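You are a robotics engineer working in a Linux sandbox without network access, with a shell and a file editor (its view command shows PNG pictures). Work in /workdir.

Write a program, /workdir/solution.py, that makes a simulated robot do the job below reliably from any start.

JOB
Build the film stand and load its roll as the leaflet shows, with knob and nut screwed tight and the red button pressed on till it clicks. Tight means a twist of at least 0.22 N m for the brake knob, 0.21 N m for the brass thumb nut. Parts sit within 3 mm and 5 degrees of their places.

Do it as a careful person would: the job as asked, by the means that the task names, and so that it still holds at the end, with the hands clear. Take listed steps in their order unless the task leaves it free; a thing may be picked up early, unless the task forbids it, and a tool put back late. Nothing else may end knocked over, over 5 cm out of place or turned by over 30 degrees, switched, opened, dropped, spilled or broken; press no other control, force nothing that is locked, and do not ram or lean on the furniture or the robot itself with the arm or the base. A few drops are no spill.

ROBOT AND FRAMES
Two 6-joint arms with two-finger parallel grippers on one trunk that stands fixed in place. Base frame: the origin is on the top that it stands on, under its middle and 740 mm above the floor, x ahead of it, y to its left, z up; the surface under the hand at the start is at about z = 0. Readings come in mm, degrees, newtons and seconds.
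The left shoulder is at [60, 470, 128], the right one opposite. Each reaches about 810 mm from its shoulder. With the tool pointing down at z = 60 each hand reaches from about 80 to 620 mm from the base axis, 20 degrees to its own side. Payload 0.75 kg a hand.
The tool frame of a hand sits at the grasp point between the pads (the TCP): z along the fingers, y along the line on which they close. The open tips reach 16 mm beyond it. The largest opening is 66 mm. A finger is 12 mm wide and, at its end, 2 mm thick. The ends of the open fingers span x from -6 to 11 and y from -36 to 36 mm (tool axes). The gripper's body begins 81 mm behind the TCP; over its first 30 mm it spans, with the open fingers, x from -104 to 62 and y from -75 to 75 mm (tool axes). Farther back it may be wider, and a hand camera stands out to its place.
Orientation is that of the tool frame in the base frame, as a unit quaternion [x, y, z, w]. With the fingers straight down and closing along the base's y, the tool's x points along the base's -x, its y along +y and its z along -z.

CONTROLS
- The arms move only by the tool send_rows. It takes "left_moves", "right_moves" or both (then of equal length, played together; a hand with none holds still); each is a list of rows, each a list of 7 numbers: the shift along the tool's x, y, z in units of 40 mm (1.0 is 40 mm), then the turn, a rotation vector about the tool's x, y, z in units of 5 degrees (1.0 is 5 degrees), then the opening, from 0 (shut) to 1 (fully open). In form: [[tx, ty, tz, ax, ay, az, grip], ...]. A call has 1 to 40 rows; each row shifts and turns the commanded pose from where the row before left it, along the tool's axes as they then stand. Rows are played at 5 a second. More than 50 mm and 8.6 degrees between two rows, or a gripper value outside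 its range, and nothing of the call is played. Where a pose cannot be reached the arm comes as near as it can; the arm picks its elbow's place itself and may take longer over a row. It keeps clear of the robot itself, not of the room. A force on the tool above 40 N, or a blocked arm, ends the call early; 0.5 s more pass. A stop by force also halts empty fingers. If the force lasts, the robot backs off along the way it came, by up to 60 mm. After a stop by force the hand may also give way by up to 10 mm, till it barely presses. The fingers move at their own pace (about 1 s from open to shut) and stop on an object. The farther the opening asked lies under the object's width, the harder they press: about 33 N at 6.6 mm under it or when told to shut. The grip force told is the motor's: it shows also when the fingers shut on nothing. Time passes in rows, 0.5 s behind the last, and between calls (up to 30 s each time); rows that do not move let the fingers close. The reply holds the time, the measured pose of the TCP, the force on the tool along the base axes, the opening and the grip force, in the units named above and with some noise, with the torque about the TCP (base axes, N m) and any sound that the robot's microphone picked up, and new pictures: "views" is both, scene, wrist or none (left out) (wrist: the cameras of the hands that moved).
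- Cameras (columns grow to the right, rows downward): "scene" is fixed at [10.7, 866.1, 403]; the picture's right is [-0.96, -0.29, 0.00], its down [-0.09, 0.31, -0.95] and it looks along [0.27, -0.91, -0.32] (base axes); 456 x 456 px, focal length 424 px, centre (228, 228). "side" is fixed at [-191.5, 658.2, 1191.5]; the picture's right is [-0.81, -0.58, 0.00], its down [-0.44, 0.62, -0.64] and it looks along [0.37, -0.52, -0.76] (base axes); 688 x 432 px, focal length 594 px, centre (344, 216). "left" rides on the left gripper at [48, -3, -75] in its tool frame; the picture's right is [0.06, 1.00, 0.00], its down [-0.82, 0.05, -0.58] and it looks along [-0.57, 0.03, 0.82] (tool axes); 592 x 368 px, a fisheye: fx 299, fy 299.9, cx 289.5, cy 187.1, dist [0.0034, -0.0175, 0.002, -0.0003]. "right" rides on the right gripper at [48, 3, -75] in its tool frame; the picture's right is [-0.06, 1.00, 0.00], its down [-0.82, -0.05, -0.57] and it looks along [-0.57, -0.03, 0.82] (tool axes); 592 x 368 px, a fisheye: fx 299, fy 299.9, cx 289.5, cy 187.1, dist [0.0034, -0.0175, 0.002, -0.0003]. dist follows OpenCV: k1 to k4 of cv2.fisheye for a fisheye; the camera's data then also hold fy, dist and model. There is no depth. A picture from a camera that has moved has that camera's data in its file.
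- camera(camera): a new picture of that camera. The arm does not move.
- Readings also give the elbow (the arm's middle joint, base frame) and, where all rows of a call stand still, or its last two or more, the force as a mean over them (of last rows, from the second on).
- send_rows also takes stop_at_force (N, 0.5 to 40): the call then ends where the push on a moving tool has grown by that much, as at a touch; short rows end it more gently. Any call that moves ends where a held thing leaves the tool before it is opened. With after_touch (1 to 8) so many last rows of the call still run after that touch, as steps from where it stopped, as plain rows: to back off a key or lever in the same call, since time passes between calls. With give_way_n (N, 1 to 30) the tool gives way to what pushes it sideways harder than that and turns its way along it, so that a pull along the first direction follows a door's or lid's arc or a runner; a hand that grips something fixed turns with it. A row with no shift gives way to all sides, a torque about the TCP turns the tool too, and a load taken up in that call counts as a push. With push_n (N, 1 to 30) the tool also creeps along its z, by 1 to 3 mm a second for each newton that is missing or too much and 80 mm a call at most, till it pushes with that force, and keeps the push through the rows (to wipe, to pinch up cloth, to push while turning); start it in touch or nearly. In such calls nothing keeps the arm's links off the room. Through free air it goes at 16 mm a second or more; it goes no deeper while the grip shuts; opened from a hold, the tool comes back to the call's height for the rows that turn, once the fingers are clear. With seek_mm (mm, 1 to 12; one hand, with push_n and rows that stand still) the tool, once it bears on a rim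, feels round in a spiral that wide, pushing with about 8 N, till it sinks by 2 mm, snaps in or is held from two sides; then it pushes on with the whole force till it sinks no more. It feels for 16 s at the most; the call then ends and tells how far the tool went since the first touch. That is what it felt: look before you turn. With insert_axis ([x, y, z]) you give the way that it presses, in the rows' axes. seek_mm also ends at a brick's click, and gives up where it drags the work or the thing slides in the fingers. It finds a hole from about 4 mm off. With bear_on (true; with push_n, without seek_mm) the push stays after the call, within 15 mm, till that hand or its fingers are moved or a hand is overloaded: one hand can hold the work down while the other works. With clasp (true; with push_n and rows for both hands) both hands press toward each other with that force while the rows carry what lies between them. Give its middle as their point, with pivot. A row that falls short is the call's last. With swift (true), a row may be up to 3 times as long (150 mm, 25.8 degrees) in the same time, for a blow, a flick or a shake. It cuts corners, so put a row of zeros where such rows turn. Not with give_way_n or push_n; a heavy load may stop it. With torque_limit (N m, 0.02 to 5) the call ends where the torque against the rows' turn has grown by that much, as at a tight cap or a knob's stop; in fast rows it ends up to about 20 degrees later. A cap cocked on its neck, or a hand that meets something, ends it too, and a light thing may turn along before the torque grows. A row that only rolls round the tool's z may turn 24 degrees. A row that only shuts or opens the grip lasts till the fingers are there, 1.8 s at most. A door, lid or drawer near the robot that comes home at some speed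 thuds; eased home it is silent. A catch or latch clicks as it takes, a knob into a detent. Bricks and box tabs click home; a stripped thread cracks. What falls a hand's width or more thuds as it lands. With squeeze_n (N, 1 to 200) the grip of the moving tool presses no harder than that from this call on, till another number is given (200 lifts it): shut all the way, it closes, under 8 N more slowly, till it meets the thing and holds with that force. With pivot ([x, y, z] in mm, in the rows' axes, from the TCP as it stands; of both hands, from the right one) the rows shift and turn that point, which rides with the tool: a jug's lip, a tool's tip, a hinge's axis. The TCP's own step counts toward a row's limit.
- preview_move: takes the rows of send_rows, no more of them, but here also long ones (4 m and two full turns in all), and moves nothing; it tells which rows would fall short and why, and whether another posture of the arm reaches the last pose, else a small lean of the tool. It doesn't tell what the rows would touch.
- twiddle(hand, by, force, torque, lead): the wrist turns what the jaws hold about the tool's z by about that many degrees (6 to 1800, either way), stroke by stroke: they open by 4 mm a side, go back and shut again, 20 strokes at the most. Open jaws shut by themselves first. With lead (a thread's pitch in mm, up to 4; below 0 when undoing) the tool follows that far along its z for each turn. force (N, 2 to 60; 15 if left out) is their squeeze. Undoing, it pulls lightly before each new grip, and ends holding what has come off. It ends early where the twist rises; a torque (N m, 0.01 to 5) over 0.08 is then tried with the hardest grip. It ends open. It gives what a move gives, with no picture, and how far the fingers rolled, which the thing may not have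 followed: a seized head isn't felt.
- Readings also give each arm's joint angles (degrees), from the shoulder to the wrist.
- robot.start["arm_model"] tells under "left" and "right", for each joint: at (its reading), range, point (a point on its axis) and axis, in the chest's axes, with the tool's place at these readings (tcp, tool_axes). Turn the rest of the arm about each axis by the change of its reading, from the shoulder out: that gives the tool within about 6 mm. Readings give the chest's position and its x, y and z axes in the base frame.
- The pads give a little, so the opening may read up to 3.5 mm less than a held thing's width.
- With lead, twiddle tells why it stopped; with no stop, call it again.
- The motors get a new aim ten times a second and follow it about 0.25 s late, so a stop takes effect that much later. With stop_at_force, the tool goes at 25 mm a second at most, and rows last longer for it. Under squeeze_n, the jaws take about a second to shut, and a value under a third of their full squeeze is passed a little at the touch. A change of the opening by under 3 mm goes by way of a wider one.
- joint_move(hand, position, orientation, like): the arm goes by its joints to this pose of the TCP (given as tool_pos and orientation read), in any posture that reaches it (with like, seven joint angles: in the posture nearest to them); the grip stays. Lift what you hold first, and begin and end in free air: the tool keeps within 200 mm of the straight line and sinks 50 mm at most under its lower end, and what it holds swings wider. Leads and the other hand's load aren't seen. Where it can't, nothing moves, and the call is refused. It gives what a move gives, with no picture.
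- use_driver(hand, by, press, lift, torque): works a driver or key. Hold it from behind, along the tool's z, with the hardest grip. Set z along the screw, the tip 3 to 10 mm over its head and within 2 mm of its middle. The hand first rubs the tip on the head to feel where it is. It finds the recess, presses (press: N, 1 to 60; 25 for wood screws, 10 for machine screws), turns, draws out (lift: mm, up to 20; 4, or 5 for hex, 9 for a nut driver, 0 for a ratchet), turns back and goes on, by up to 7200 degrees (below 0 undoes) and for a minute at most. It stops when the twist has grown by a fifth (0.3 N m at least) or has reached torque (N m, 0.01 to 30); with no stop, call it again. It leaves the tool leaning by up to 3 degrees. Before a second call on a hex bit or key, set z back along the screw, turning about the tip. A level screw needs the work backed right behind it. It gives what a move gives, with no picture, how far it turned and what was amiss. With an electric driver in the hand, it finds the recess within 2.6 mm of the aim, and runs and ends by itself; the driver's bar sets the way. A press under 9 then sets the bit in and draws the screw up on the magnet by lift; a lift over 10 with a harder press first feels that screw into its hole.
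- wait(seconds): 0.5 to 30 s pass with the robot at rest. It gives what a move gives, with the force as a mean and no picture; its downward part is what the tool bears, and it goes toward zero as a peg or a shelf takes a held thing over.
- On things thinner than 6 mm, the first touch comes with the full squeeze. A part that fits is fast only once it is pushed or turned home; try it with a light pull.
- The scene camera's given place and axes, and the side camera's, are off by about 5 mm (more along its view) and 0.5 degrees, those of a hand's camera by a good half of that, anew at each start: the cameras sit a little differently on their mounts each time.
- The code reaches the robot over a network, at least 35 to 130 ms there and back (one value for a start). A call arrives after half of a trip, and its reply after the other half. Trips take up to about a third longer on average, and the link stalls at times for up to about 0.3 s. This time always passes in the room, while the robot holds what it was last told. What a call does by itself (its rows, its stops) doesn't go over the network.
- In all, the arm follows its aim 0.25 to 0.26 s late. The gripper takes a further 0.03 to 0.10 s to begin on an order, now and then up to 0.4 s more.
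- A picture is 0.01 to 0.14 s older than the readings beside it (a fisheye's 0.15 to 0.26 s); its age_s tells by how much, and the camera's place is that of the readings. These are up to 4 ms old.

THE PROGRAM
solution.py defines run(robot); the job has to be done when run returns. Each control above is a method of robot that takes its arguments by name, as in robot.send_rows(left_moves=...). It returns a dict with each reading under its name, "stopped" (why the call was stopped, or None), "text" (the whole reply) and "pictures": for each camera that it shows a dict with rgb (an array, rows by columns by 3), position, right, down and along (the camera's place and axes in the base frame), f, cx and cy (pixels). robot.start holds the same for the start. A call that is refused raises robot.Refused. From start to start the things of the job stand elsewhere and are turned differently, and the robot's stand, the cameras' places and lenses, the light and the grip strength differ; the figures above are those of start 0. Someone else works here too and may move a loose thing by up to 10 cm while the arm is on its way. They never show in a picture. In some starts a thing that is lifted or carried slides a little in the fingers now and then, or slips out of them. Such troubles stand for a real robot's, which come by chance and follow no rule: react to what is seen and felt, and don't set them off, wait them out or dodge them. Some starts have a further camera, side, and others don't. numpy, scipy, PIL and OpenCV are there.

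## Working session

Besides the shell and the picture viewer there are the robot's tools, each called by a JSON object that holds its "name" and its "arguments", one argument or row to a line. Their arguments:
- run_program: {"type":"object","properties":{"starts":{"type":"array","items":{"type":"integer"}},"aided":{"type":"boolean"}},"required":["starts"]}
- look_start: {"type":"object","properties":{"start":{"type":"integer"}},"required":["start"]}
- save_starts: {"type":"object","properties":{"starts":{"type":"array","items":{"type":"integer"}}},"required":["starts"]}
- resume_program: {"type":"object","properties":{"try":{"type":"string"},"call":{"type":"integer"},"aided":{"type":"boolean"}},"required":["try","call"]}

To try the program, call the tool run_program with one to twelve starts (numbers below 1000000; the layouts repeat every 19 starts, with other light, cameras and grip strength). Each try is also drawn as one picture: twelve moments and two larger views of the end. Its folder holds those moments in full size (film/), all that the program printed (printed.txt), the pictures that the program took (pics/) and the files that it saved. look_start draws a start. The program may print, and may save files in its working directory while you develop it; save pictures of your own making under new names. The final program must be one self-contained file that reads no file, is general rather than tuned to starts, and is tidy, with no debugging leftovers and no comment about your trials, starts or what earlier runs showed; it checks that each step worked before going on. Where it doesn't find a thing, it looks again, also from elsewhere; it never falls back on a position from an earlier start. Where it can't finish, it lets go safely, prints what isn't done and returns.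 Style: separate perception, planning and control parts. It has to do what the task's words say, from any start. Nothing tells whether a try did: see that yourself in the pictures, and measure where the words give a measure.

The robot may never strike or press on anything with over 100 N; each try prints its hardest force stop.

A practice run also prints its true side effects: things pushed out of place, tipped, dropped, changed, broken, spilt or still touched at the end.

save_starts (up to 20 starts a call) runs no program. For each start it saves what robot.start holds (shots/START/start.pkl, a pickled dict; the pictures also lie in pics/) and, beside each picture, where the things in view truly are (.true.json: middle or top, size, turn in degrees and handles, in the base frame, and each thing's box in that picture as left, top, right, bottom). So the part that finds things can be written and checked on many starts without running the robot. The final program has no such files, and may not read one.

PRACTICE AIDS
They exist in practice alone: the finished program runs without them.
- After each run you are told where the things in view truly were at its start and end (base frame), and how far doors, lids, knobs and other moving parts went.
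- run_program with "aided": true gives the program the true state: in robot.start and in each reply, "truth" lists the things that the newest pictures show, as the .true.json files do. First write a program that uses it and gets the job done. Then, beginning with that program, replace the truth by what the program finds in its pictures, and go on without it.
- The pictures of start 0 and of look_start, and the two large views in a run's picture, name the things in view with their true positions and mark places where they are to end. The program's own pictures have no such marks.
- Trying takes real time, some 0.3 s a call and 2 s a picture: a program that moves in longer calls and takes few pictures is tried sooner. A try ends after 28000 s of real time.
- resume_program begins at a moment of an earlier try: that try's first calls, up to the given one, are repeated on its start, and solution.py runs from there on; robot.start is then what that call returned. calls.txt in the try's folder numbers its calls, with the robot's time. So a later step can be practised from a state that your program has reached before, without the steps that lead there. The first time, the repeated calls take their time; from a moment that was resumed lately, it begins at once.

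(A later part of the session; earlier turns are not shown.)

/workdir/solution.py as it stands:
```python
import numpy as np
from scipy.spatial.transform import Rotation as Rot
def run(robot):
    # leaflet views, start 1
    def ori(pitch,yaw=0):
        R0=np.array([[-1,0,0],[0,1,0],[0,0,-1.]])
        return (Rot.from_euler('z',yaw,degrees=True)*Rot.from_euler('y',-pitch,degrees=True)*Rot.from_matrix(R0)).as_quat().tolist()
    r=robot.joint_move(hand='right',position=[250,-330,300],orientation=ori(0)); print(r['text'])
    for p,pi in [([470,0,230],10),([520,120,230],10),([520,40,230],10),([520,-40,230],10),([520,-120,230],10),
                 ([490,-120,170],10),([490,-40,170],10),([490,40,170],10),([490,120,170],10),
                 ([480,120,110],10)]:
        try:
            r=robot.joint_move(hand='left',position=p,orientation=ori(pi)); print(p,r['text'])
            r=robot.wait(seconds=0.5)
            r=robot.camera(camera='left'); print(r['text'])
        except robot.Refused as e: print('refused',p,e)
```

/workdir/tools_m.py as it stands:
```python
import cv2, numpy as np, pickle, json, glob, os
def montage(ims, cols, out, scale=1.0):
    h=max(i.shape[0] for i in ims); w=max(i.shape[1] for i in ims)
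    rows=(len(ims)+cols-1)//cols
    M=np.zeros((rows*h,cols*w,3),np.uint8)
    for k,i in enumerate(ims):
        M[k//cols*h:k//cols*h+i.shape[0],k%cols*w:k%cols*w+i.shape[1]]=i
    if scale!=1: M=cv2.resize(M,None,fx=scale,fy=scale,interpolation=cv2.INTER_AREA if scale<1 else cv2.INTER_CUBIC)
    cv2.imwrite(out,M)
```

{"name": "run_program", "arguments": {
  "starts": [0],
  "aided": true
}}

```text
start 0: the program ran to its end; ended at 7 s after 15 calls; force stops 0; side effects: none; picture: runs/002_start0/film.png
truly, at the start (base frame, mm): brake disc middle [259.0, 97.0, 16.0], turned -36.0 degrees; lower core plug middle [469.0, 238.0, 24.0], turned -46.0 degrees; bundling film roll middle [513.0, -300.0, 52.0], turned 158.0 degrees; upper core plug middle [418.0, -349.0, 20.0], turned 176.0 degrees; collar middle [303.0, -213.0, 20.0], turned -107.0 degrees; guide roller middle [321.0, 328.0, 56.0], turned 98.0 degrees; bridge bar middle [156.0, -21.0, 5.0], turned -59.0 degrees; brake knob middle [445.0, 342.0, 13.0], turned -145.0 degrees; brass thumb nut middle [499.0, -150.0, 20.0], turned -167.0 degrees; film catch button middle [510.0, 322.0, 21.0], turned 16.0 degrees; film stand base middle [403.0, 0.0, 82.0], turned -90.0 degrees; film stand board middle [383.0, 0.0, 13.0], turned -90.0 degrees; film stand leaflet middle [643.0, 0.0, 133.0], turned -90.0 degrees
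truly, at the end (base frame, mm): brake disc middle [259.0, 97.0, 16.0], turned -36.0 degrees; lower core plug middle [469.0, 238.0, 24.0], turned -46.0 degrees; bundling film roll middle [513.0, -300.0, 52.0], turned 158.0 degrees; upper core plug middle [418.0, -349.0, 20.0], turned 176.0 degrees; collar middle [303.0, -213.0, 20.0], turned -107.0 degrees; guide roller middle [321.0, 328.0, 56.0], turned 98.0 degrees; bridge bar middle [156.0, -21.0, 5.0], turned -59.0 degrees; brake knob middle [445.0, 342.0, 13.0], turned -145.0 degrees; brass thumb nut middle [499.0, -150.0, 20.0], turned -167.0 degrees; film catch button middle [510.0, 322.0, 21.0], turned 16.0 degrees; film stand base middle [403.0, 0.0, 82.0], turned -90.0 degrees; film stand board middle [383.0, 0.0, 13.0], turned -90.0 degrees; film stand leaflet middle [643.0, 0.0, 133.0], turned -90.0 degrees
e: [0.24, 0.16, 0.03]
left_width: 66.0
left_finger_force: 0.1
left_joint angles: [55.1, 34.7, 0.0, 38.4, 0.0, 107.9, 54.8]
left_elbow: [186.1, 290.1, 341.0]
right_tool_pos: [253.2, -328.0, 296.2]
right_orientation: [-0.001, 1.0, -0.003, -0.002]
right_wrist_force: [6.5, 3.9, 5.5]
right_wrist_torque: [0.18, -0.2, 0.04]
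right_width: 66.0
right_finger_force: 0.1
right_joint angles: [36.4, -20.9, 0.0, 98.1, -0.2, 103.2, 36.2]
right_elbow: [19.2, -501.0, 430.1]
chest position: [0.0, 0.0, 128.2]
chest axes: [[1.0, 0.0, 0.0], [0.0, 1.0, 0.0], [0.0, 0.0, 1.0]]
refused [470, 0, 230] it found no way there; nothing moved
refused [520, 120, 230] it found no way there; nothing moved
refused [520, 40, 230] it found no way there; nothing moved
refused [520, -40, 230] it found no way there; nothing moved
refused [520, -120, 230] it found no way there; nothing moved
refused [490, -120, 170] it found no way there; nothing moved
refused [490, -40, 170] it found no way there; nothing moved
refused [490, 40, 170] it found no way there; nothing moved
[490, 120, 170] clock: 3.1
left_tool_pos: [491.6, 123.2, 164.9]
left_orientation: [-0.006, 0.997, 0.002, 0.082]
left_wrist_force: [4.3, -2.3, 5.2]
left_wrist_torque: [0.04, 0.18, 0.01]
left_width: 66.0
left_finger_force: 0.0
left_joint angles: [41.1, 37.9, 0.0, 45.7, -6.4, 89.6, 41.4]
left_elbow: [233.9, 318.0, 328.0]
right_tool_pos: [252.7, -328.4, 296.0]
right_orientation: [-0.001, 1.0, -0.004, -0.003]
right_wrist_force: [6.0, 3.6, 3.9]
right_wrist_torque: [0.19, -0.23, 0.06]
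right_width: 66.0
right_finger_force: 0.1
right_joint angles: [36.4, -20.9, 0.0, 98.2, -0.2, 103.4, 36.2]
right_elbow: [19.2, -501.0, 430.1]
chest position: [0.0, 0.0, 128.2]
chest axes: [[1.0, 0.0, 0.0], [0.0, 1.0, 0.0], [0.0, 0.0, 1.0]]
taken
[480, 120, 110] clock: 5.4
left_tool_pos: [478.5, 121.1, 89.6]
left_orientation: [0.0, 0.997, 0.012, 0.072]
left_wrist_force: [17.2, -15.6, -0.2]
left_wrist_torque: [0.03, 0.22, -0.01]
left_width: 66.0
left_finger_force: 0.1
left_joint angles: [42.2, 37.4, 0.0, 60.8, -6.7, 76.7, 43.4]
left_elbow: [230.1, 316.0, 330.0]
right_tool_pos: [252.4, -328.8, 295.6]
right_orientation: [-0.001, 1.0, -0.005, -0.004]
right_wrist_force: [5.7, 4.2, 3.5]
right_wrist_torque: [0.19, -0.24, 0.02]
right_width: 66.0
right_finger_force: 0.1
right_joint angles: [36.4, -21.0, 0.0, 98.2, -0.2, 103.4, 36.2]
right_elbow: [18.0, -501.0, 429.0]
chest position: [0.0, 0.0, 128.2]
chest axes: [[1.0, 0.0, 0.0], [0.0, 1.0, 0.0], [0.0, 0.0, 1.0]]
taken
```

```bash
cd /workdir; ls -R runs | head -60; cat runs/002_start0/calls.txt; cat runs/002_start0/printed.txt | head -30
```

```text
runs:
002_start0

runs/002_start0:
calls.txt
film
film.png
pics
printed.txt
solution.py

runs/002_start0/film:
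00_0s.png
01_0s.png
02_0s.png
03_5s.png
04_5s.png
05_5s.png
06_5s.png
07_5s.png
08_5s.png
09_7s.png
10_7s.png
11_7s.png

runs/002_start0/pics:
000_left.json
000_left.png
000_right.json
000_right.png
000_scene.json
000_scene.png
000_side.json
000_side.png
012_left.json
012_left.png
016_left.json
016_left.png
1 1.1 s joint_move
2 3.1 s joint_move
3 4.2 s wait
4 4.3 s camera
5 5.4 s joint_move
6 6.5 s wait
7 6.6 s camera
clock: 1.1
left_tool_pos: [348.1, 57.0, 228.7]
left_orientation: [0.003, 1.0, 0.006, -0.004]
left_wrist_force: [6.5, -8.4, 7.0]
left_wrist_torque: [0.24, 0.16, 0.03]
left_width: 66.0
left_finger_force: 0.1
left_joint angles: [55.1, 34.7, 0.0, 38.4, 0.0, 107.9, 54.8]
left_elbow: [186.1, 290.1, 341.0]
right_tool_pos: [253.2, -328.0, 296.2]
right_orientation: [-0.001, 1.0, -0.003, -0.002]
right_wrist_force: [6.5, 3.9, 5.5]
right_wrist_torque: [0.18, -0.2, 0.04]
right_width: 66.0
right_finger_force: 0.1
right_joint angles: [36.4, -20.9, 0.0, 98.1, -0.2, 103.2, 36.2]
right_elbow: [19.2, -501.0, 430.1]
chest position: [0.0, 0.0, 128.2]
chest axes: [[1.0, 0.0, 0.0], [0.0, 1.0, 0.0], [0.0, 0.0, 1.0]]
refused [470, 0, 230] it found no way there; nothing moved
refused [520, 120, 230] it found no way there; nothing moved
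refused [520, 40, 230] it found no way there; nothing moved
refused [520, -40, 230] it found no way there; nothing moved
refused [520, -120, 230] it found no way there; nothing moved
refused [490, -120, 170] it found no way there; nothing moved
refused [490, -40, 170] it found no way there; nothing moved
refused [490, 40, 170] it found no way there; nothing moved
[490, 120, 170] clock: 3.1
left_tool_pos: [491.6, 123.2, 164.9]
left_orientation: [-0.006, 0.997, 0.002, 0.082]
```

```bash
cd /workdir; python3 - <<'E'
from tools_m import *
ims=[cv2.rotate(cv2.imread(f'runs/002_start0/pics/{n}_left.png'),cv2.ROTATE_180) for n in ('012','016')]
montage(ims,1,'tmp/a.png',2)
E
```

```text
(no output)
```

View /workdir/tmp/a.png

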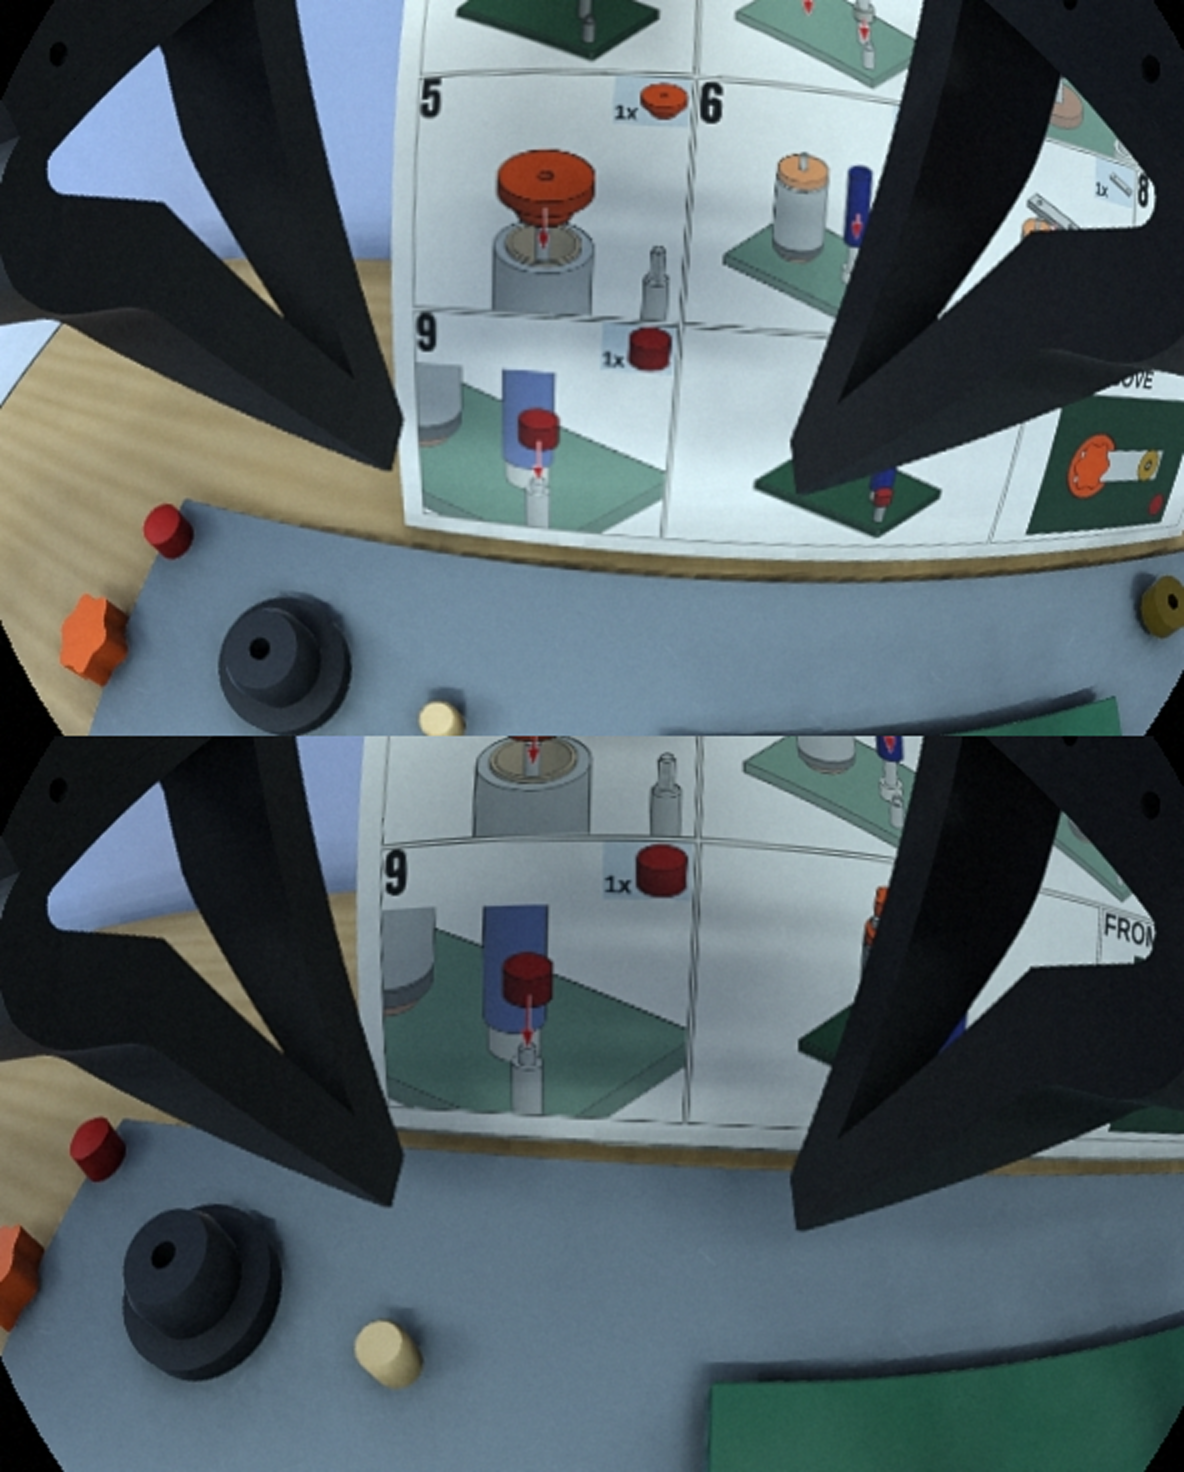

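View /workdir/runs/002_start0/film.png

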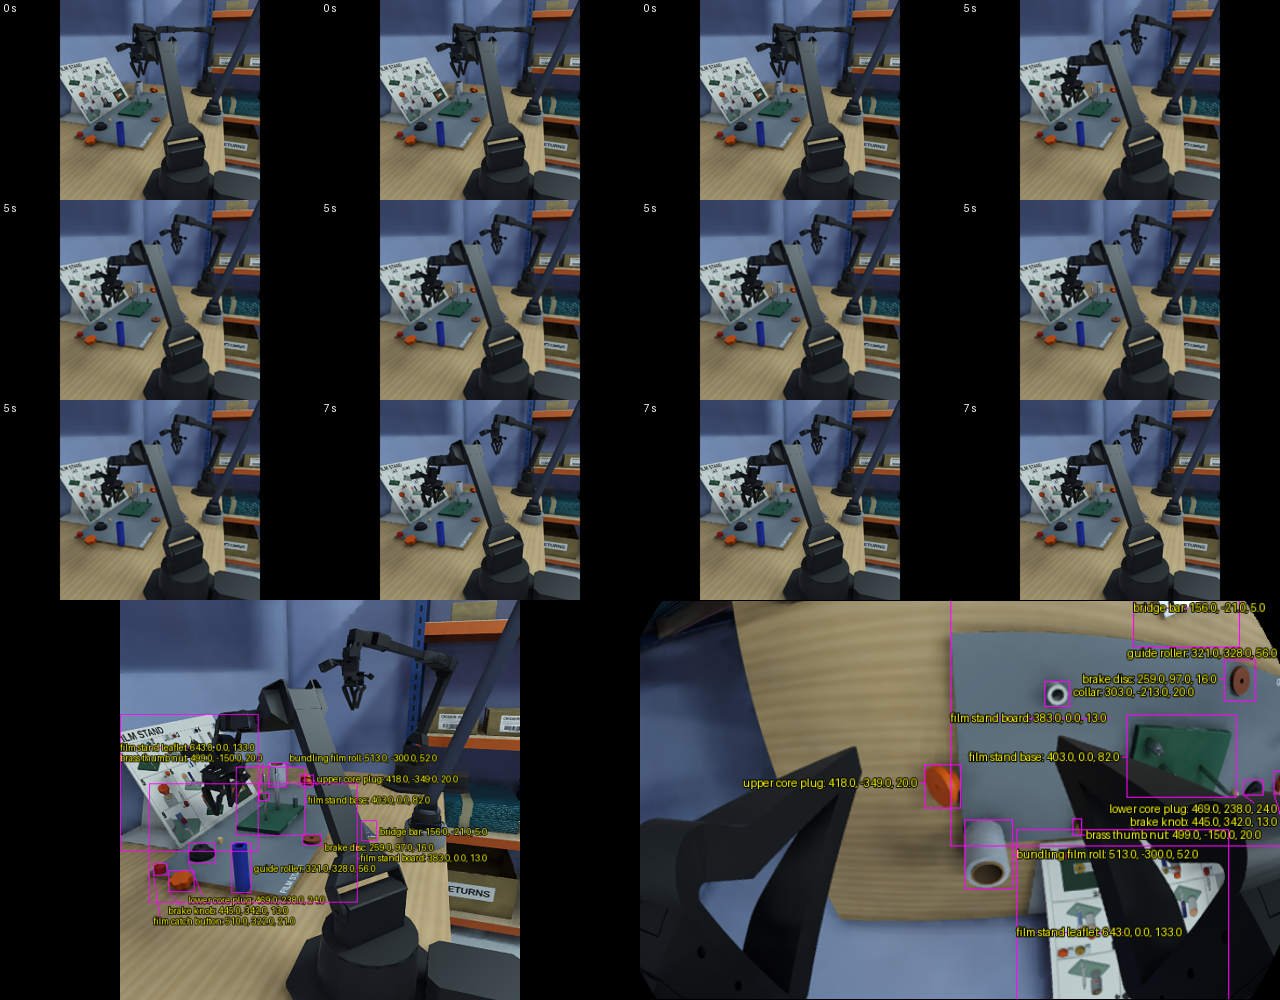

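```bash
cd /workdir; cat > kin0.py <<'E'
import numpy as np, pickle
from scipy.spatial.transform import Rotation as Rot
d=pickle.load(open('shots/0/start.pkl','rb'))
for h in ('left','right'):
    m=d['arm_model'][h]
    P=np.array(m['point']);A=np.array(m['axis']);at=np.array(m['at'])
    print(h,[np.linalg.norm(P[i+1]-P[i]) for i in range(6)],np.linalg.norm(np.array(m['tcp'])-P[6]),np.linalg.norm(np.array(m['tcp'])-P[5]))
    def fk(q):
        R=np.eye(3);t=np.zeros(3);pts=[]
        for i in range(7):
            pts.append(R@P[i]+t)
            if i==2: continue
            Ri=Rot.from_rotvec(A[i]/np.linalg.norm(A[i])*np.radians(q[i]-at[i])).as_matrix()
            t=t+R@(P[i]-Ri@P[i]);R=R@Ri
        return R@np.array(m['tcp'])+t, R@np.array(m['tool_axes']).T, np.array(pts)
    np.set_printoptions(precision=2,suppress=True)
    for q in ([0]*7,[0,0,0,90,0,0,0],[0,0,0,90,0,90,0],[0,0,0,90,0,0,30],[0,0,0,90,30,0,0]):
        print(q,*fk(q),sep='\n')
E
python3 kin0.py
```

```text
left [np.float64(48.0), np.float64(0.0), np.float64(305.9090878022423), np.float64(199.9296376228397), np.float64(100.06048170981387), np.float64(104.71800227277068)] 95.01557767019048 199.73357254102277
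[0, 0, 0, 0, 0, 0, 0]
[119.59 470.03 799.79]
[[ 1.  0. -0.]
 [-0.  1.  0.]
 [ 0.  0.  1.]]
[[ 60.   470.   -48.  ]
 [ 60.   470.     0.  ]
 [ 60.   470.     0.  ]
 [119.52 469.96 300.06]
 [119.61 469.98 499.99]
 [119.58 470.   600.05]
 [119.61 470.06 704.77]]
[0, 0, 0, 90, 0, 0, 0]
[619.25 470.07 299.99]
[[ 0. -0.  1.]
 [-0.  1.  0.]
 [-1. -0.  0.]]
[[ 60.   470.   -48.  ]
 [ 60.   470.     0.  ]
 [ 60.   470.     0.  ]
 [119.52 469.96 300.06]
 [319.45 469.99 299.97]
 [419.51 470.02 300.  ]
 [524.23 470.09 299.98]]
[0, 0, 0, 90, 0, 90, 0]
[419.51 470.04 100.27]
[[-1. -0.  0.]
 [-0.  1. -0.]
 [-0. -0. -1.]]
[[ 60.   470.   -48.  ]
 [ 60.   470.     0.  ]
 [ 60.   470.     0.  ]
 [119.52 469.96 300.06]
 [319.45 469.99 299.97]
 [419.51 470.02 300.  ]
 [419.49 470.07 195.28]]
[0, 0, 0, 90, 0, 0, 30]
[619.25 470.09 300.  ]
[[ 0.   -0.    1.  ]
 [-0.5   0.87  0.  ]
 [-0.87 -0.5   0.  ]]
[[ 60.   470.   -48.  ]
 [ 60.   470.     0.  ]
 [ 60.   470.     0.  ]
 [119.52 469.96 300.06]
 [319.45 469.99 299.97]
 [419.51 470.02 300.  ]
 [524.23 470.09 299.98]]
[0, 0, 0, 90, 30, 0, 0]
[619.25 470.09 299.95]
[[ 0.   -0.    1.  ]
 [-0.5   0.87  0.  ]
 [-0.87 -0.5   0.  ]]
[[ 60.   470.   -48.  ]
 [ 60.   470.     0.  ]
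 [ 60.   470.     0.  ]
 [119.52 469.96 300.06]
 [319.45 469.99 299.97]
 [419.51 470.04 299.98]
 [524.23 470.09 299.93]]
right [np.float64(48.0), np.float64(0.0), np.float64(305.90269694790203), np.float64(199.94521749719345), np.float64(100.01549879893616), np.float64(104.71169944184841)] 95.01015735172741 199.72183155579162
[0, 0, 0, 0, 0, 0, 0]
[ 119.44 -470.03  799.73]
[[ 1. -0. -0.]
 [ 0.  1. -0.]
 [ 0. -0.  1.]]
[[  60.   -470.    -48.  ]
 [  60.   -470.      0.  ]
 [  60.   -470.      0.  ]
 [ 119.54 -469.94  300.05]
 [ 119.52 -470.02  500.  ]
 [ 119.56 -469.97  600.01]
 [ 119.53 -469.97  704.72]]
[0, 0, 0, 90, 0, 0, 0]
[ 619.22 -469.98  300.15]
[[ 0. -0.  1.]
 [ 0.  1.  0.]
 [-1.  0.  0.]]
[[  60.   -470.    -48.  ]
 [  60.   -470.      0.  ]
 [  60.   -470.      0.  ]
 [ 119.54 -469.94  300.05]
 [ 319.49 -470.01  300.07]
 [ 419.5  -469.95  300.03]
 [ 524.21 -469.94  300.06]]
[0, 0, 0, 90, 0, 90, 0]
[ 419.62 -470.03  100.31]
[[-1.  0.  0.]
 [ 0.  1. -0.]
 [-0. -0. -1.]]
[[  60.   -470.    -48.  ]
 [  60.   -470.      0.  ]
 [  60.   -470.      0.  ]
 [ 119.54 -469.94  300.05]
 [ 319.49 -470.01  300.07]
 [ 419.5  -469.95  300.03]
 [ 419.53 -469.96  195.32]]
[0, 0, 0, 90, 0, 0, 30]
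[ 619.22 -470.02  300.11]
[[ 0.   -0.    1.  ]
 [ 0.5   0.87 -0.  ]
 [-0.87  0.5   0.  ]]
[[  60.   -470.    -48.  ]
 [  60.   -470.      0.  ]
 [  60.   -470.      0.  ]
 [ 119.54 -469.94  300.05]
 [ 319.49 -470.01  300.07]
 [ 419.5  -469.95  300.03]
 [ 524.21 -469.94  300.06]]
[0, 0, 0, 90, 30, 0, 0]
[ 619.22 -470.02  300.14]
[[ 0.   -0.    1.  ]
 [ 0.5   0.87 -0.  ]
 [-0.87  0.5   0.  ]]
[[  60.   -470.    -48.  ]
 [  60.   -470.      0.  ]
 [  60.   -470.      0.  ]
 [ 119.54 -469.94  300.05]
 [ 319.49 -470.01  300.07]
 [ 419.5  -469.93  300.06]
 [ 524.21 -469.94  300.09]]
```

```bash
cd /workdir; mkdir -p dev; cat > dev/kin.py <<'E'
import numpy as np
from scipy.spatial.transform import Rotation as Rot
def Rz(a):
    a=np.radians(a);c,s=np.cos(a),np.sin(a);return np.array([[c,-s,0],[s,c,0],[0,0,1.]])
def Ry(a):
    a=np.radians(a);c,s=np.cos(a),np.sin(a);return np.array([[c,0,s],[0,1.,0],[-s,0,c]])
def Rx(a):
    a=np.radians(a);c,s=np.cos(a),np.sin(a);return np.array([[1.,0,0],[0,c,-s],[0,s,c]])
SH={'left':np.array([60,470,128.]),'right':np.array([60,-470,128.])}
SG={'left':np.array([-1,1,1,-1,1,-1.]),'right':np.ones(6)}
LO=np.array([-175,-104,2,-175,-105,-175.]);HI=np.array([175,70,178,175,126,175.])
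def canon(h,q7): return np.array(q7)[[0,1,3,4,5,6]]*SG[h]
def uncanon(h,q): q=q*SG[h]; return [q[0],q[1],0.,q[2],q[3],q[4],q[5]]
def fk(h,q):
    R=Rz(q[0])@Ry(q[1]);e=SH[h]+R@[59.55,0,300.];R=R@Ry(q[2]);w=e+R@[0,0,300.]
    R=R@Rz(q[3])@Ry(q[4])@Rz(q[5]);return w+R[:,2]*199.7,R
def ik(h,p,R):
    w=np.asarray(p)-R[:,2]*199.7-SH[h]
    q1=np.degrees(np.arctan2(w[1],w[0]));r=np.hypot(w[0],w[1]);D=np.hypot(r,w[2])
    a=np.hypot(59.55,300);b=300.;off=np.degrees(np.arctan2(59.55,300))
    c=(D*D-a*a-b*b)/(2*a*b)
    if abs(c)>1: return None
    bend=np.degrees(np.arccos(c));q3=bend+off
    q2=np.degrees(np.arctan2(r,w[2])-np.arctan2(b*np.sin(np.radians(bend)),a+b*c))-off
    M=(Rz(q1)@Ry(q2+q3)).T@R
    q5=np.degrees(np.arccos(np.clip(M[2,2],-1,1)));q4=np.degrees(np.arctan2(M[1,2],M[0,2]));q6=np.degrees(np.arctan2(M[2,1],-M[2,0]))
    q=np.array([q1,q2,q3,q4,q5,q6])
    if (q<LO).any() or (q>HI).any(): return None
    return q
DOWN=np.diag([-1.,1,-1])
def ori(yaw,pitch=0,roll=0): return Rz(yaw)@Ry(-pitch)@DOWN@Rz(roll)
def quat(R): return Rot.from_matrix(R).as_quat().tolist()
E
cat dev/kin.py > solution.py; cat >> solution.py <<'E'
def run(robot):
    CAM=np.array([48,0,-75.])
    def go(h,p,R):
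        q=ik(h,p,R)
        if q is None: print('no ik',p); return False
        try: r=robot.joint_move(hand=h,position=list(map(float,p)),orientation=quat(R),like=uncanon(h,q))
        except robot.Refused as e: print('refused',p,e); return False
        print(p,np.round(q),r[h+'_tool_pos'],r[h+'_joint angles'],r['stopped']); return True
    go('right',[250,-400,300],ori(0))
    for z,x in ((290,440),(225,410)):
      for y in (150,50):
        if go('left',[x,y-14,z],ori(0,20)):
            robot.wait(seconds=0.5); robot.camera(camera='left')
    go('left',[350,200,300],ori(0))
    go('left',[250,400,300],ori(0))
    go('right',[350,-200,300],ori(0))
    for z,x in ((290,440),(225,410)):
      for y in (-150,-50):
        if go('right',[x,y-14,z],ori(0,20)):
            robot.wait(seconds=0.5); robot.camera(camera='right')
E
python3 - <<'E'
import sys; sys.path.insert(0,'dev')
from kin import *
print(fk('left',canon('left',[41.1, 37.9, 0.0, 45.7, -6.4, 89.6, 41.4])))
p,R=fk('left',canon('left',[41.1, 37.9, 0.0, 45.7, -6.4, 89.6, 41.4])); print(uncanon('left',ik('left',p,R)))
for z,x in ((290,440),(225,410)):
      for y in (150,50): print(ik('left',[x,y-14,z],ori(0,20)))
E
```

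```text
(array([491.28761805, 123.30322133, 164.52676977]), array([[-0.9867277 , -0.01149106,  0.16197655],
       [-0.0105584 ,  0.99992236,  0.00661768],
       [-0.16204002,  0.00481963, -0.98677242]]))
[np.float64(41.1), np.float64(37.90000000000002), 0.0, np.float64(45.699999999999946), np.float64(-6.400000000000005), np.float64(89.60000000000002), np.float64(41.39999999999999)]
[-46.97812062  23.25230019  47.7754198   14.53392132  94.86613855
 -43.93789974]
None
[-49.85541804  15.41379379  72.4323572   15.42881978  79.33685075
 -51.0142426 ]
[-57.01340301  37.17246392  37.04589491  16.72188054  94.38044639
 -54.05144186]
```

{"name": "run_program", "arguments": {
  "starts": [6],
  "aided": true
}}

```text
start 6: the program ran to its end; ended at 20 s after 22 calls; force stops 0; side effects: none; picture: runs/003_start6/film.png
truly, at the start (base frame, mm): brake disc middle [240.0, 273.0, 16.0], turned 66.0 degrees; lower core plug middle [430.0, 281.0, 24.0], turned -63.0 degrees; bundling film roll middle [143.0, -93.0, 52.0], turned -7.0 degrees; upper core plug middle [111.0, -327.0, 13.0], turned 154.0 degrees; collar middle [120.0, -219.0, 8.0], turned -151.0 degrees; guide roller middle [150.0, 276.0, 56.0], turned -14.0 degrees; bridge bar middle [126.0, 69.0, 16.0], turned -151.0 degrees; brake knob middle [301.0, 352.0, 11.0], turned -86.0 degrees; brass thumb nut middle [405.0, -96.0, 20.0], turned 155.0 degrees; film catch button middle [166.0, 209.0, 21.0], turned 76.0 degrees; film stand base middle [303.0, 0.0, 82.0], turned -90.0 degrees; film stand board middle [283.0, 0.0, 13.0], turned -90.0 degrees; film stand leaflet middle [551.0, -14.0, 133.0], turned -90.0 degrees
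truly, at the end (base frame, mm): brake disc middle [240.0, 273.0, 16.0], turned 66.0 degrees; lower core plug middle [430.0, 281.0, 24.0], turned -63.0 degrees; bundling film roll middle [143.0, -93.0, 52.0], turned -7.0 degrees; upper core plug middle [111.0, -327.0, 13.0], turned 154.0 degrees; collar middle [120.0, -219.0, 8.0], turned -151.0 degrees; guide roller middle [150.0, 276.0, 56.0], turned -14.0 degrees; bridge bar middle [126.0, 69.0, 16.0], turned -151.0 degrees; brake knob middle [301.0, 352.0, 11.0], turned -86.0 degrees; brass thumb nut middle [405.0, -96.0, 20.0], turned 155.0 degrees; film catch button middle [166.0, 209.0, 21.0], turned 76.0 degrees; film stand leaflet middle [551.0, -14.0, 133.0], turned -90.0 degrees; film stand base middle [303.0, 0.0, 82.0], turned -90.0 degrees; film stand board middle [283.0, 0.0, 13.0], turned -90.0 degrees
[250, -400, 300] [ 20. -28. 103.   0. 105.  20.] [252.8, -398.6, 297.8] [20.3, -26.9, 0.0, 102.4, 0.0, 105.1, 20.1] None
[440, 136, 290] [-47.  23.  48.  15.  95. -44.] [439.1, 137.3, 281.5] [46.8, 23.5, 0.0, 48.8, -14.1, 95.0, 44.2] None
no ik [440, 36, 290]
[410, 136, 225] [-50.  15.  72.  15.  79. -51.] [411.2, 134.8, 208.9] [49.7, 17.1, 0.0, 72.7, -15.2, 79.3, 51.0] None
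[410, 36, 225] [-57.  37.  37.  17.  94. -54.] [409.1, 35.9, 216.5] [57.0, 37.3, 0.0, 38.4, -16.4, 93.8, 54.0] None
[350, 200, 300] [-43.  10.  64.   0. 107. -43.] [353.8, 196.0, 289.2] [43.1, 11.2, 0.0, 63.6, -0.2, 106.5, 43.2] None
[250, 400, 300] [-20. -28. 103.   0. 105. -20.] [250.6, 398.5, 297.4] [20.3, -27.2, 0.0, 102.6, 0.3, 105.3, 20.2] None
[350, -200, 300] [ 43.  10.  64.   0. 107.  43.] [350.1, -201.3, 294.2] [42.8, 9.9, 0.0, 64.5, 0.0, 106.7, 42.8] None
[440, -164, 290] [ 44.  18.  56. -14.  91.  42.] [438.5, -166.0, 281.4] [44.3, 18.0, 0.0, 57.3, -13.5, 91.7, 42.3] None
no ik [440, -64, 290]
[410, -164, 225] [ 47.  11.  79. -15.  77.  49.] [411.2, -163.1, 210.5] [47.3, 12.9, 0.0, 78.5, -14.8, 77.4, 48.9] None
[410, -64, 225] [ 55.  29.  51. -16.  88.  54.] [408.5, -64.9, 216.5] [55.3, 29.6, 0.0, 51.6, -16.1, 88.4, 53.9] None
```

```bash
cd /workdir; ls runs/003_start6/pics; python3 - <<'E'
from tools_m import *
fs=sorted(f for f in glob.glob('runs/003_start6/pics/*.png') if '000_' not in f)
ims=[cv2.rotate(cv2.imread(f),cv2.ROTATE_180) for f in fs]
montage([ims[0],ims[3],ims[2],ims[5],ims[1],ims[4]],2,'tmp/a.png',1.6)
E
```

```text
000_left.json
000_left.png
000_right.json
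000_right.png
000_scene.json
000_scene.png
000_side.json
000_side.png
004_left.json
004_left.png
008_left.json
008_left.png
011_left.json
011_left.png
019_right.json
019_right.png
022_right.json
022_right.png
025_right.json
025_right.png
```

View /workdir/tmp/a.png

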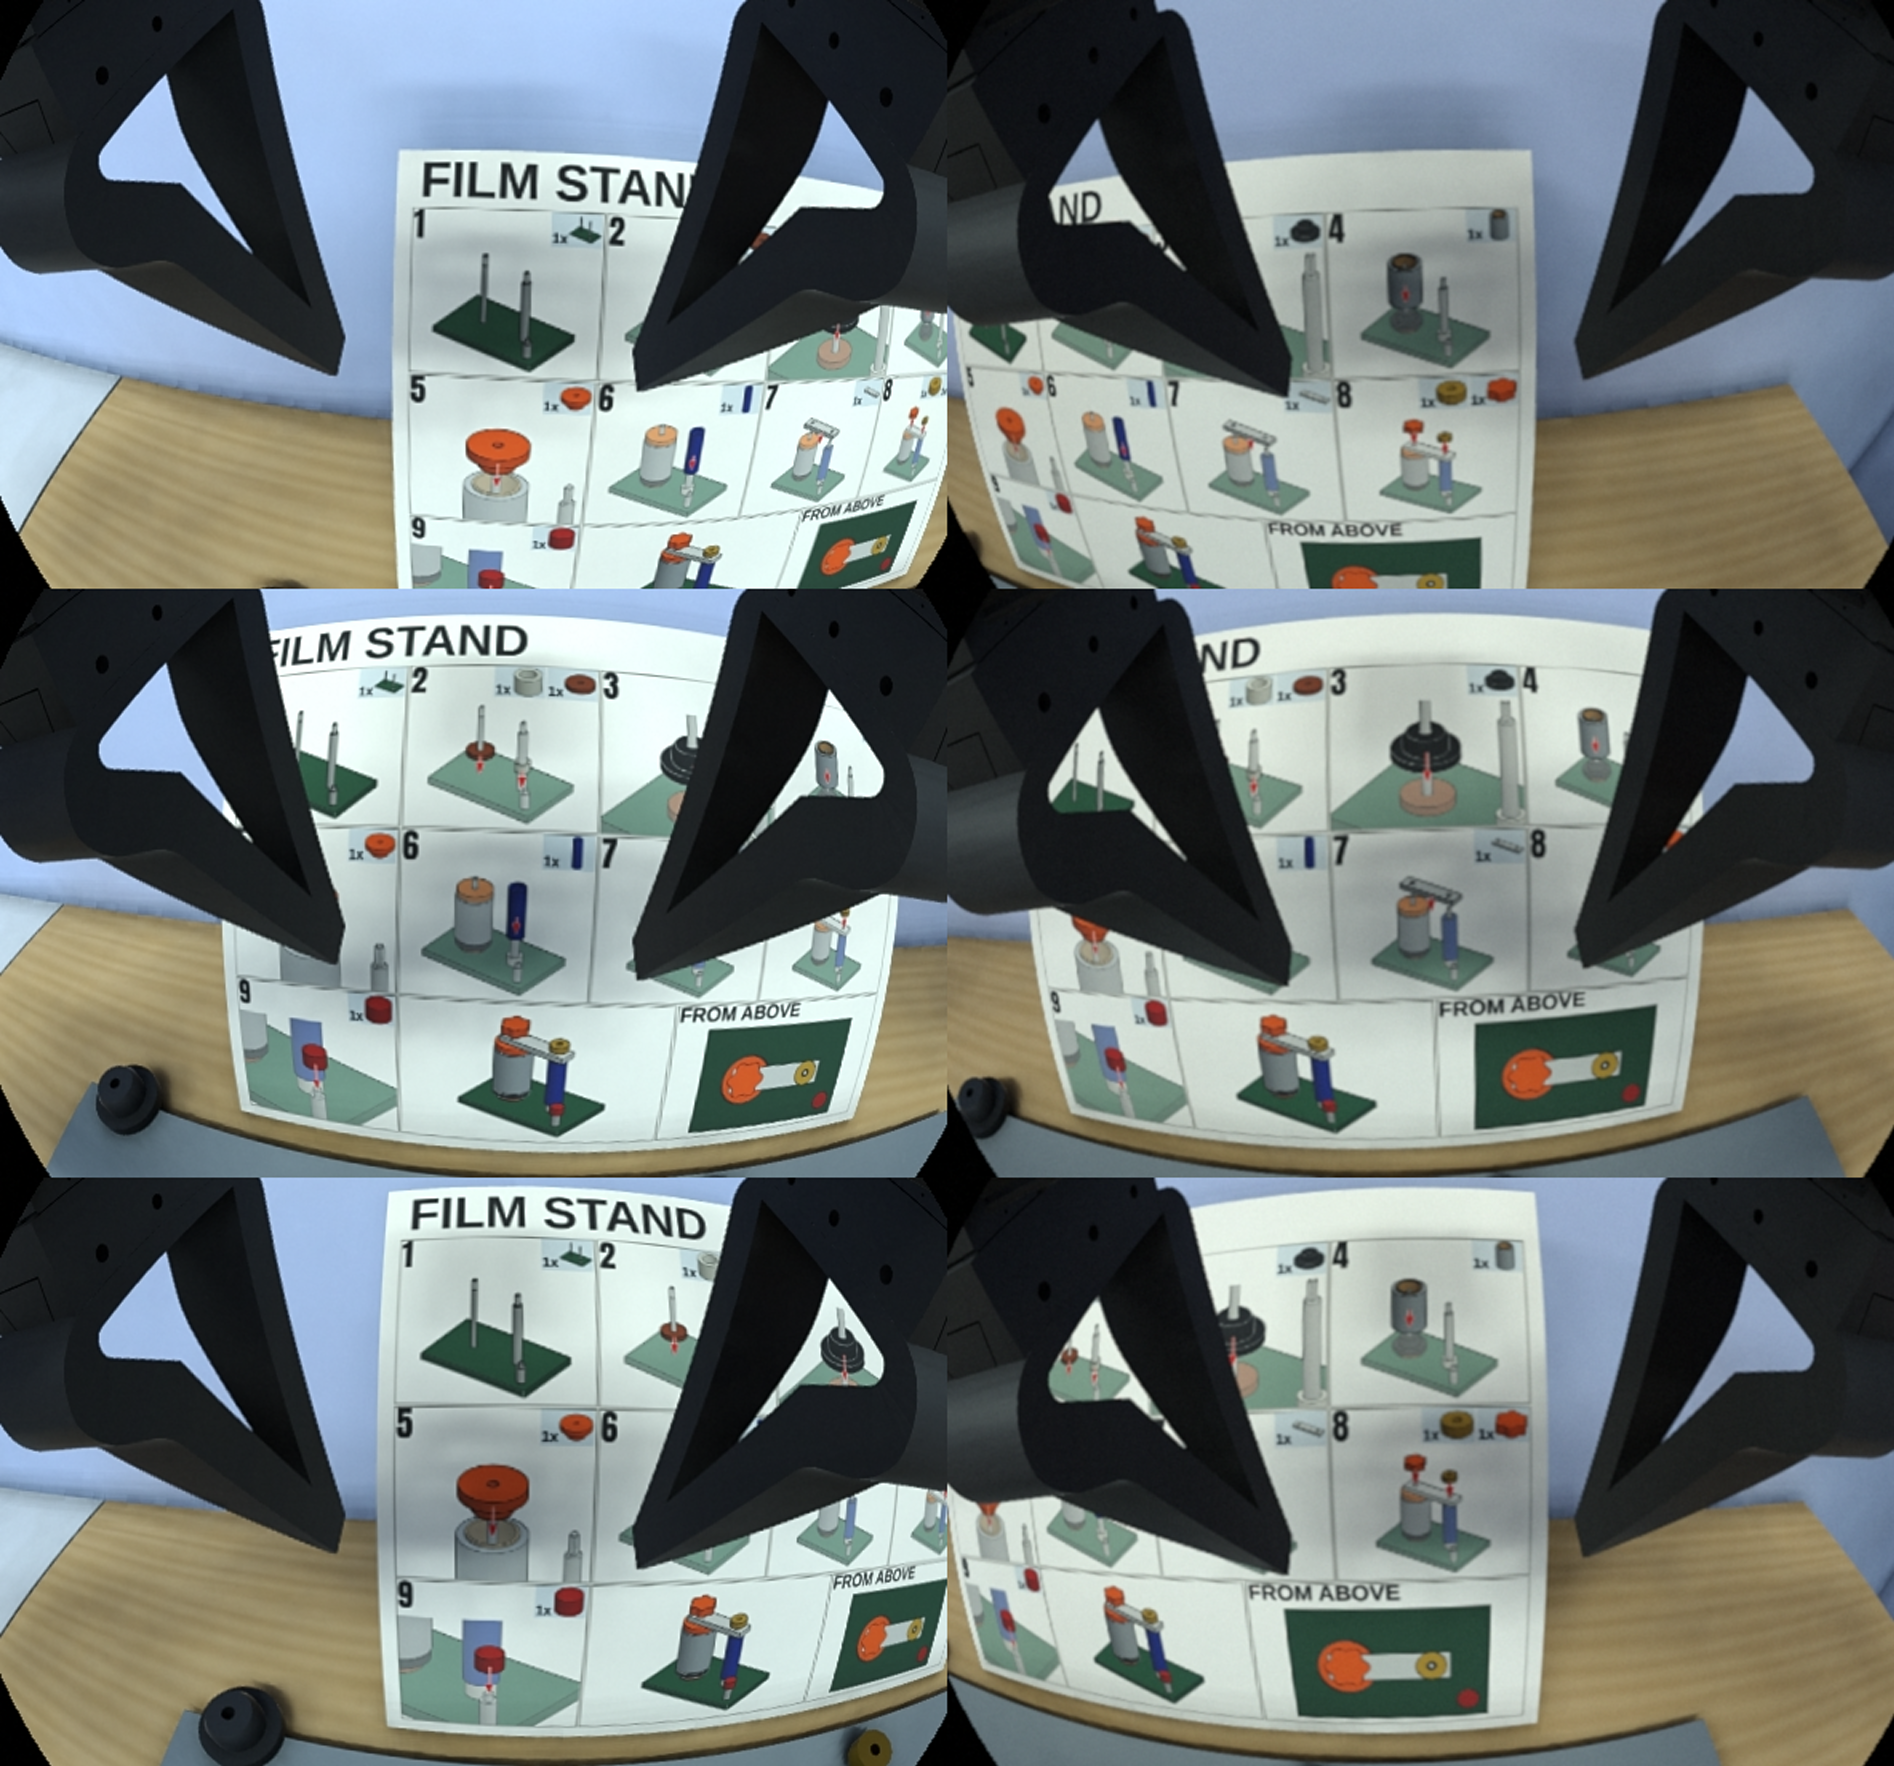

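```bash
cd /workdir; cat > dev/exp_common.py <<'E'
import pickle
class Dev:
    def __init__(s,robot):
        s.robot=robot;s.r=robot.start;s.log=[];s.cmd={};s.grip={'left':1.,'right':1.}
        for h in ('left','right'): s.cmd[h]=s.pose(h)
        s.keep('start',{},robot.start)
    def keep(s,name,kw,r):
        s.log.append((name,kw,r))
        if 'clock' in r: s.r=r
    def call(s,name,**kw):
        r=getattr(s.robot,name)(**kw);s.keep(name,kw,r);return r
    def pose(s,h): return np.array(s.r[h+'_tool_pos']),Rot.from_quat(s.r[h+'_orientation']).as_matrix()
    def save(s): pickle.dump(s.log,open('log.pkl','wb'))
    def jgo(s,h,p,R):
        q=ik(h,p,R)
        if q is None: print('no ik',p); return False
        try: r=s.call('joint_move',hand=h,position=list(map(float,p)),orientation=quat(R),like=uncanon(h,q))
        except s.robot.Refused as e: print('refused',p,e); return False
        s.cmd[h]=(np.array(p,float),R); return True
    def show(s,h,tag=''):
        p,R=s.pose(h);pc,Rc=s.cmd[h]
        print(tag,'t',s.r['clock'],'p',p,'err',np.round(p-pc,1),np.round(Rot.from_matrix(R@Rc.T).as_rotvec(degrees=True),1),'F',s.r[h+'_wrist_force'],'q',s.r[h+'_joint angles'],s.r['stopped'])
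    def rows(s,h,dp,n=1,drot=(0,0,0),still=0,**kw):
        p,R=s.cmd[h];rows=[]
        for i in range(n):
            w=R.T@np.array(drot)/n
            rows.append([*(R.T@np.array(dp)/n/40),*(w/5),s.grip[h]]);p=p+np.array(dp)/n;R=R@Rot.from_rotvec(w,degrees=True).as_matrix()
        rows+=[[0,0,0,0,0,0,s.grip[h]]]*still
        s.cmd[h]=(p,R)
        return s.call('send_rows',**{h+'_moves':[[float(v) for v in r] for r in rows]},**kw)
    def snap(s,h):
        s.call('wait',seconds=0.5); return s.call('camera',camera=h)
E
cat dev/kin.py dev/exp_common.py > solution.py; cat >> solution.py <<'E'
def run(robot):
    d=Dev(robot);h='left'
    d.jgo('right',[250,-350,300],ori(0))
    d.jgo(h,[300,150,230],ori(-50));d.show(h,'jm')
    for i in range(3): d.call('wait',seconds=1);d.show(h,'wait')
    for i in range(4): r=d.rows(h,[0,0,0]);d.show(h,'zero')
    print(r['text'])
    for i in range(8): d.rows(h,[1,0,0]);d.show(h,'+x1')
    for i in range(8): d.rows(h,[-1,0,0]);d.show(h,'-x1')
    for i in range(8): d.rows(h,[0,1,0]);d.show(h,'+y1')
    for i in range(8): d.rows(h,[0,0,1]);d.show(h,'+z1')
    for i in range(8): d.rows(h,[0,0,-1]);d.show(h,'-z1')
    d.rows(h,[0,0,-40],4);d.show(h,'-z40')
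    d.rows(h,[0,0,0],4);d.show(h,'zero')
    d.rows(h,[0,0,40],4);d.show(h,'+z40')
    d.rows(h,[0,0,0],4);d.show(h,'zero')
    d.rows(h,[40,0,0],4);d.show(h,'+x40')
    d.rows(h,[0,0,0],4);d.show(h,'zero')
    d.rows(h,[-40,0,0],4);d.show(h,'-x40')
    d.rows(h,[0,0,0],4);d.show(h,'zero')
    for p,R in [([303,35,200],ori(-55)),([303,0,200],ori(0)),([290,70,170],ori(-55,40)),([270,60,130],ori(-40,55)),([265,60,80],ori(-40,45))]:
        d.jgo(h,p,R);d.snap(h);d.show(h,'view')
    d.jgo(h,[230,150,200],ori(-40,20));d.jgo(h,[250,350,250],ori(0))
    h='right'
    for p,R in [([303,-45,220],ori(55)),([280,-80,160],ori(55,40)),([260,-85,130],ori(45,55)),([250,-100,70],ori(55,30))]:
        d.jgo(h,p,R);d.snap(h);d.show(h,'view')
    d.save()
E
```

```text
(no output)
```

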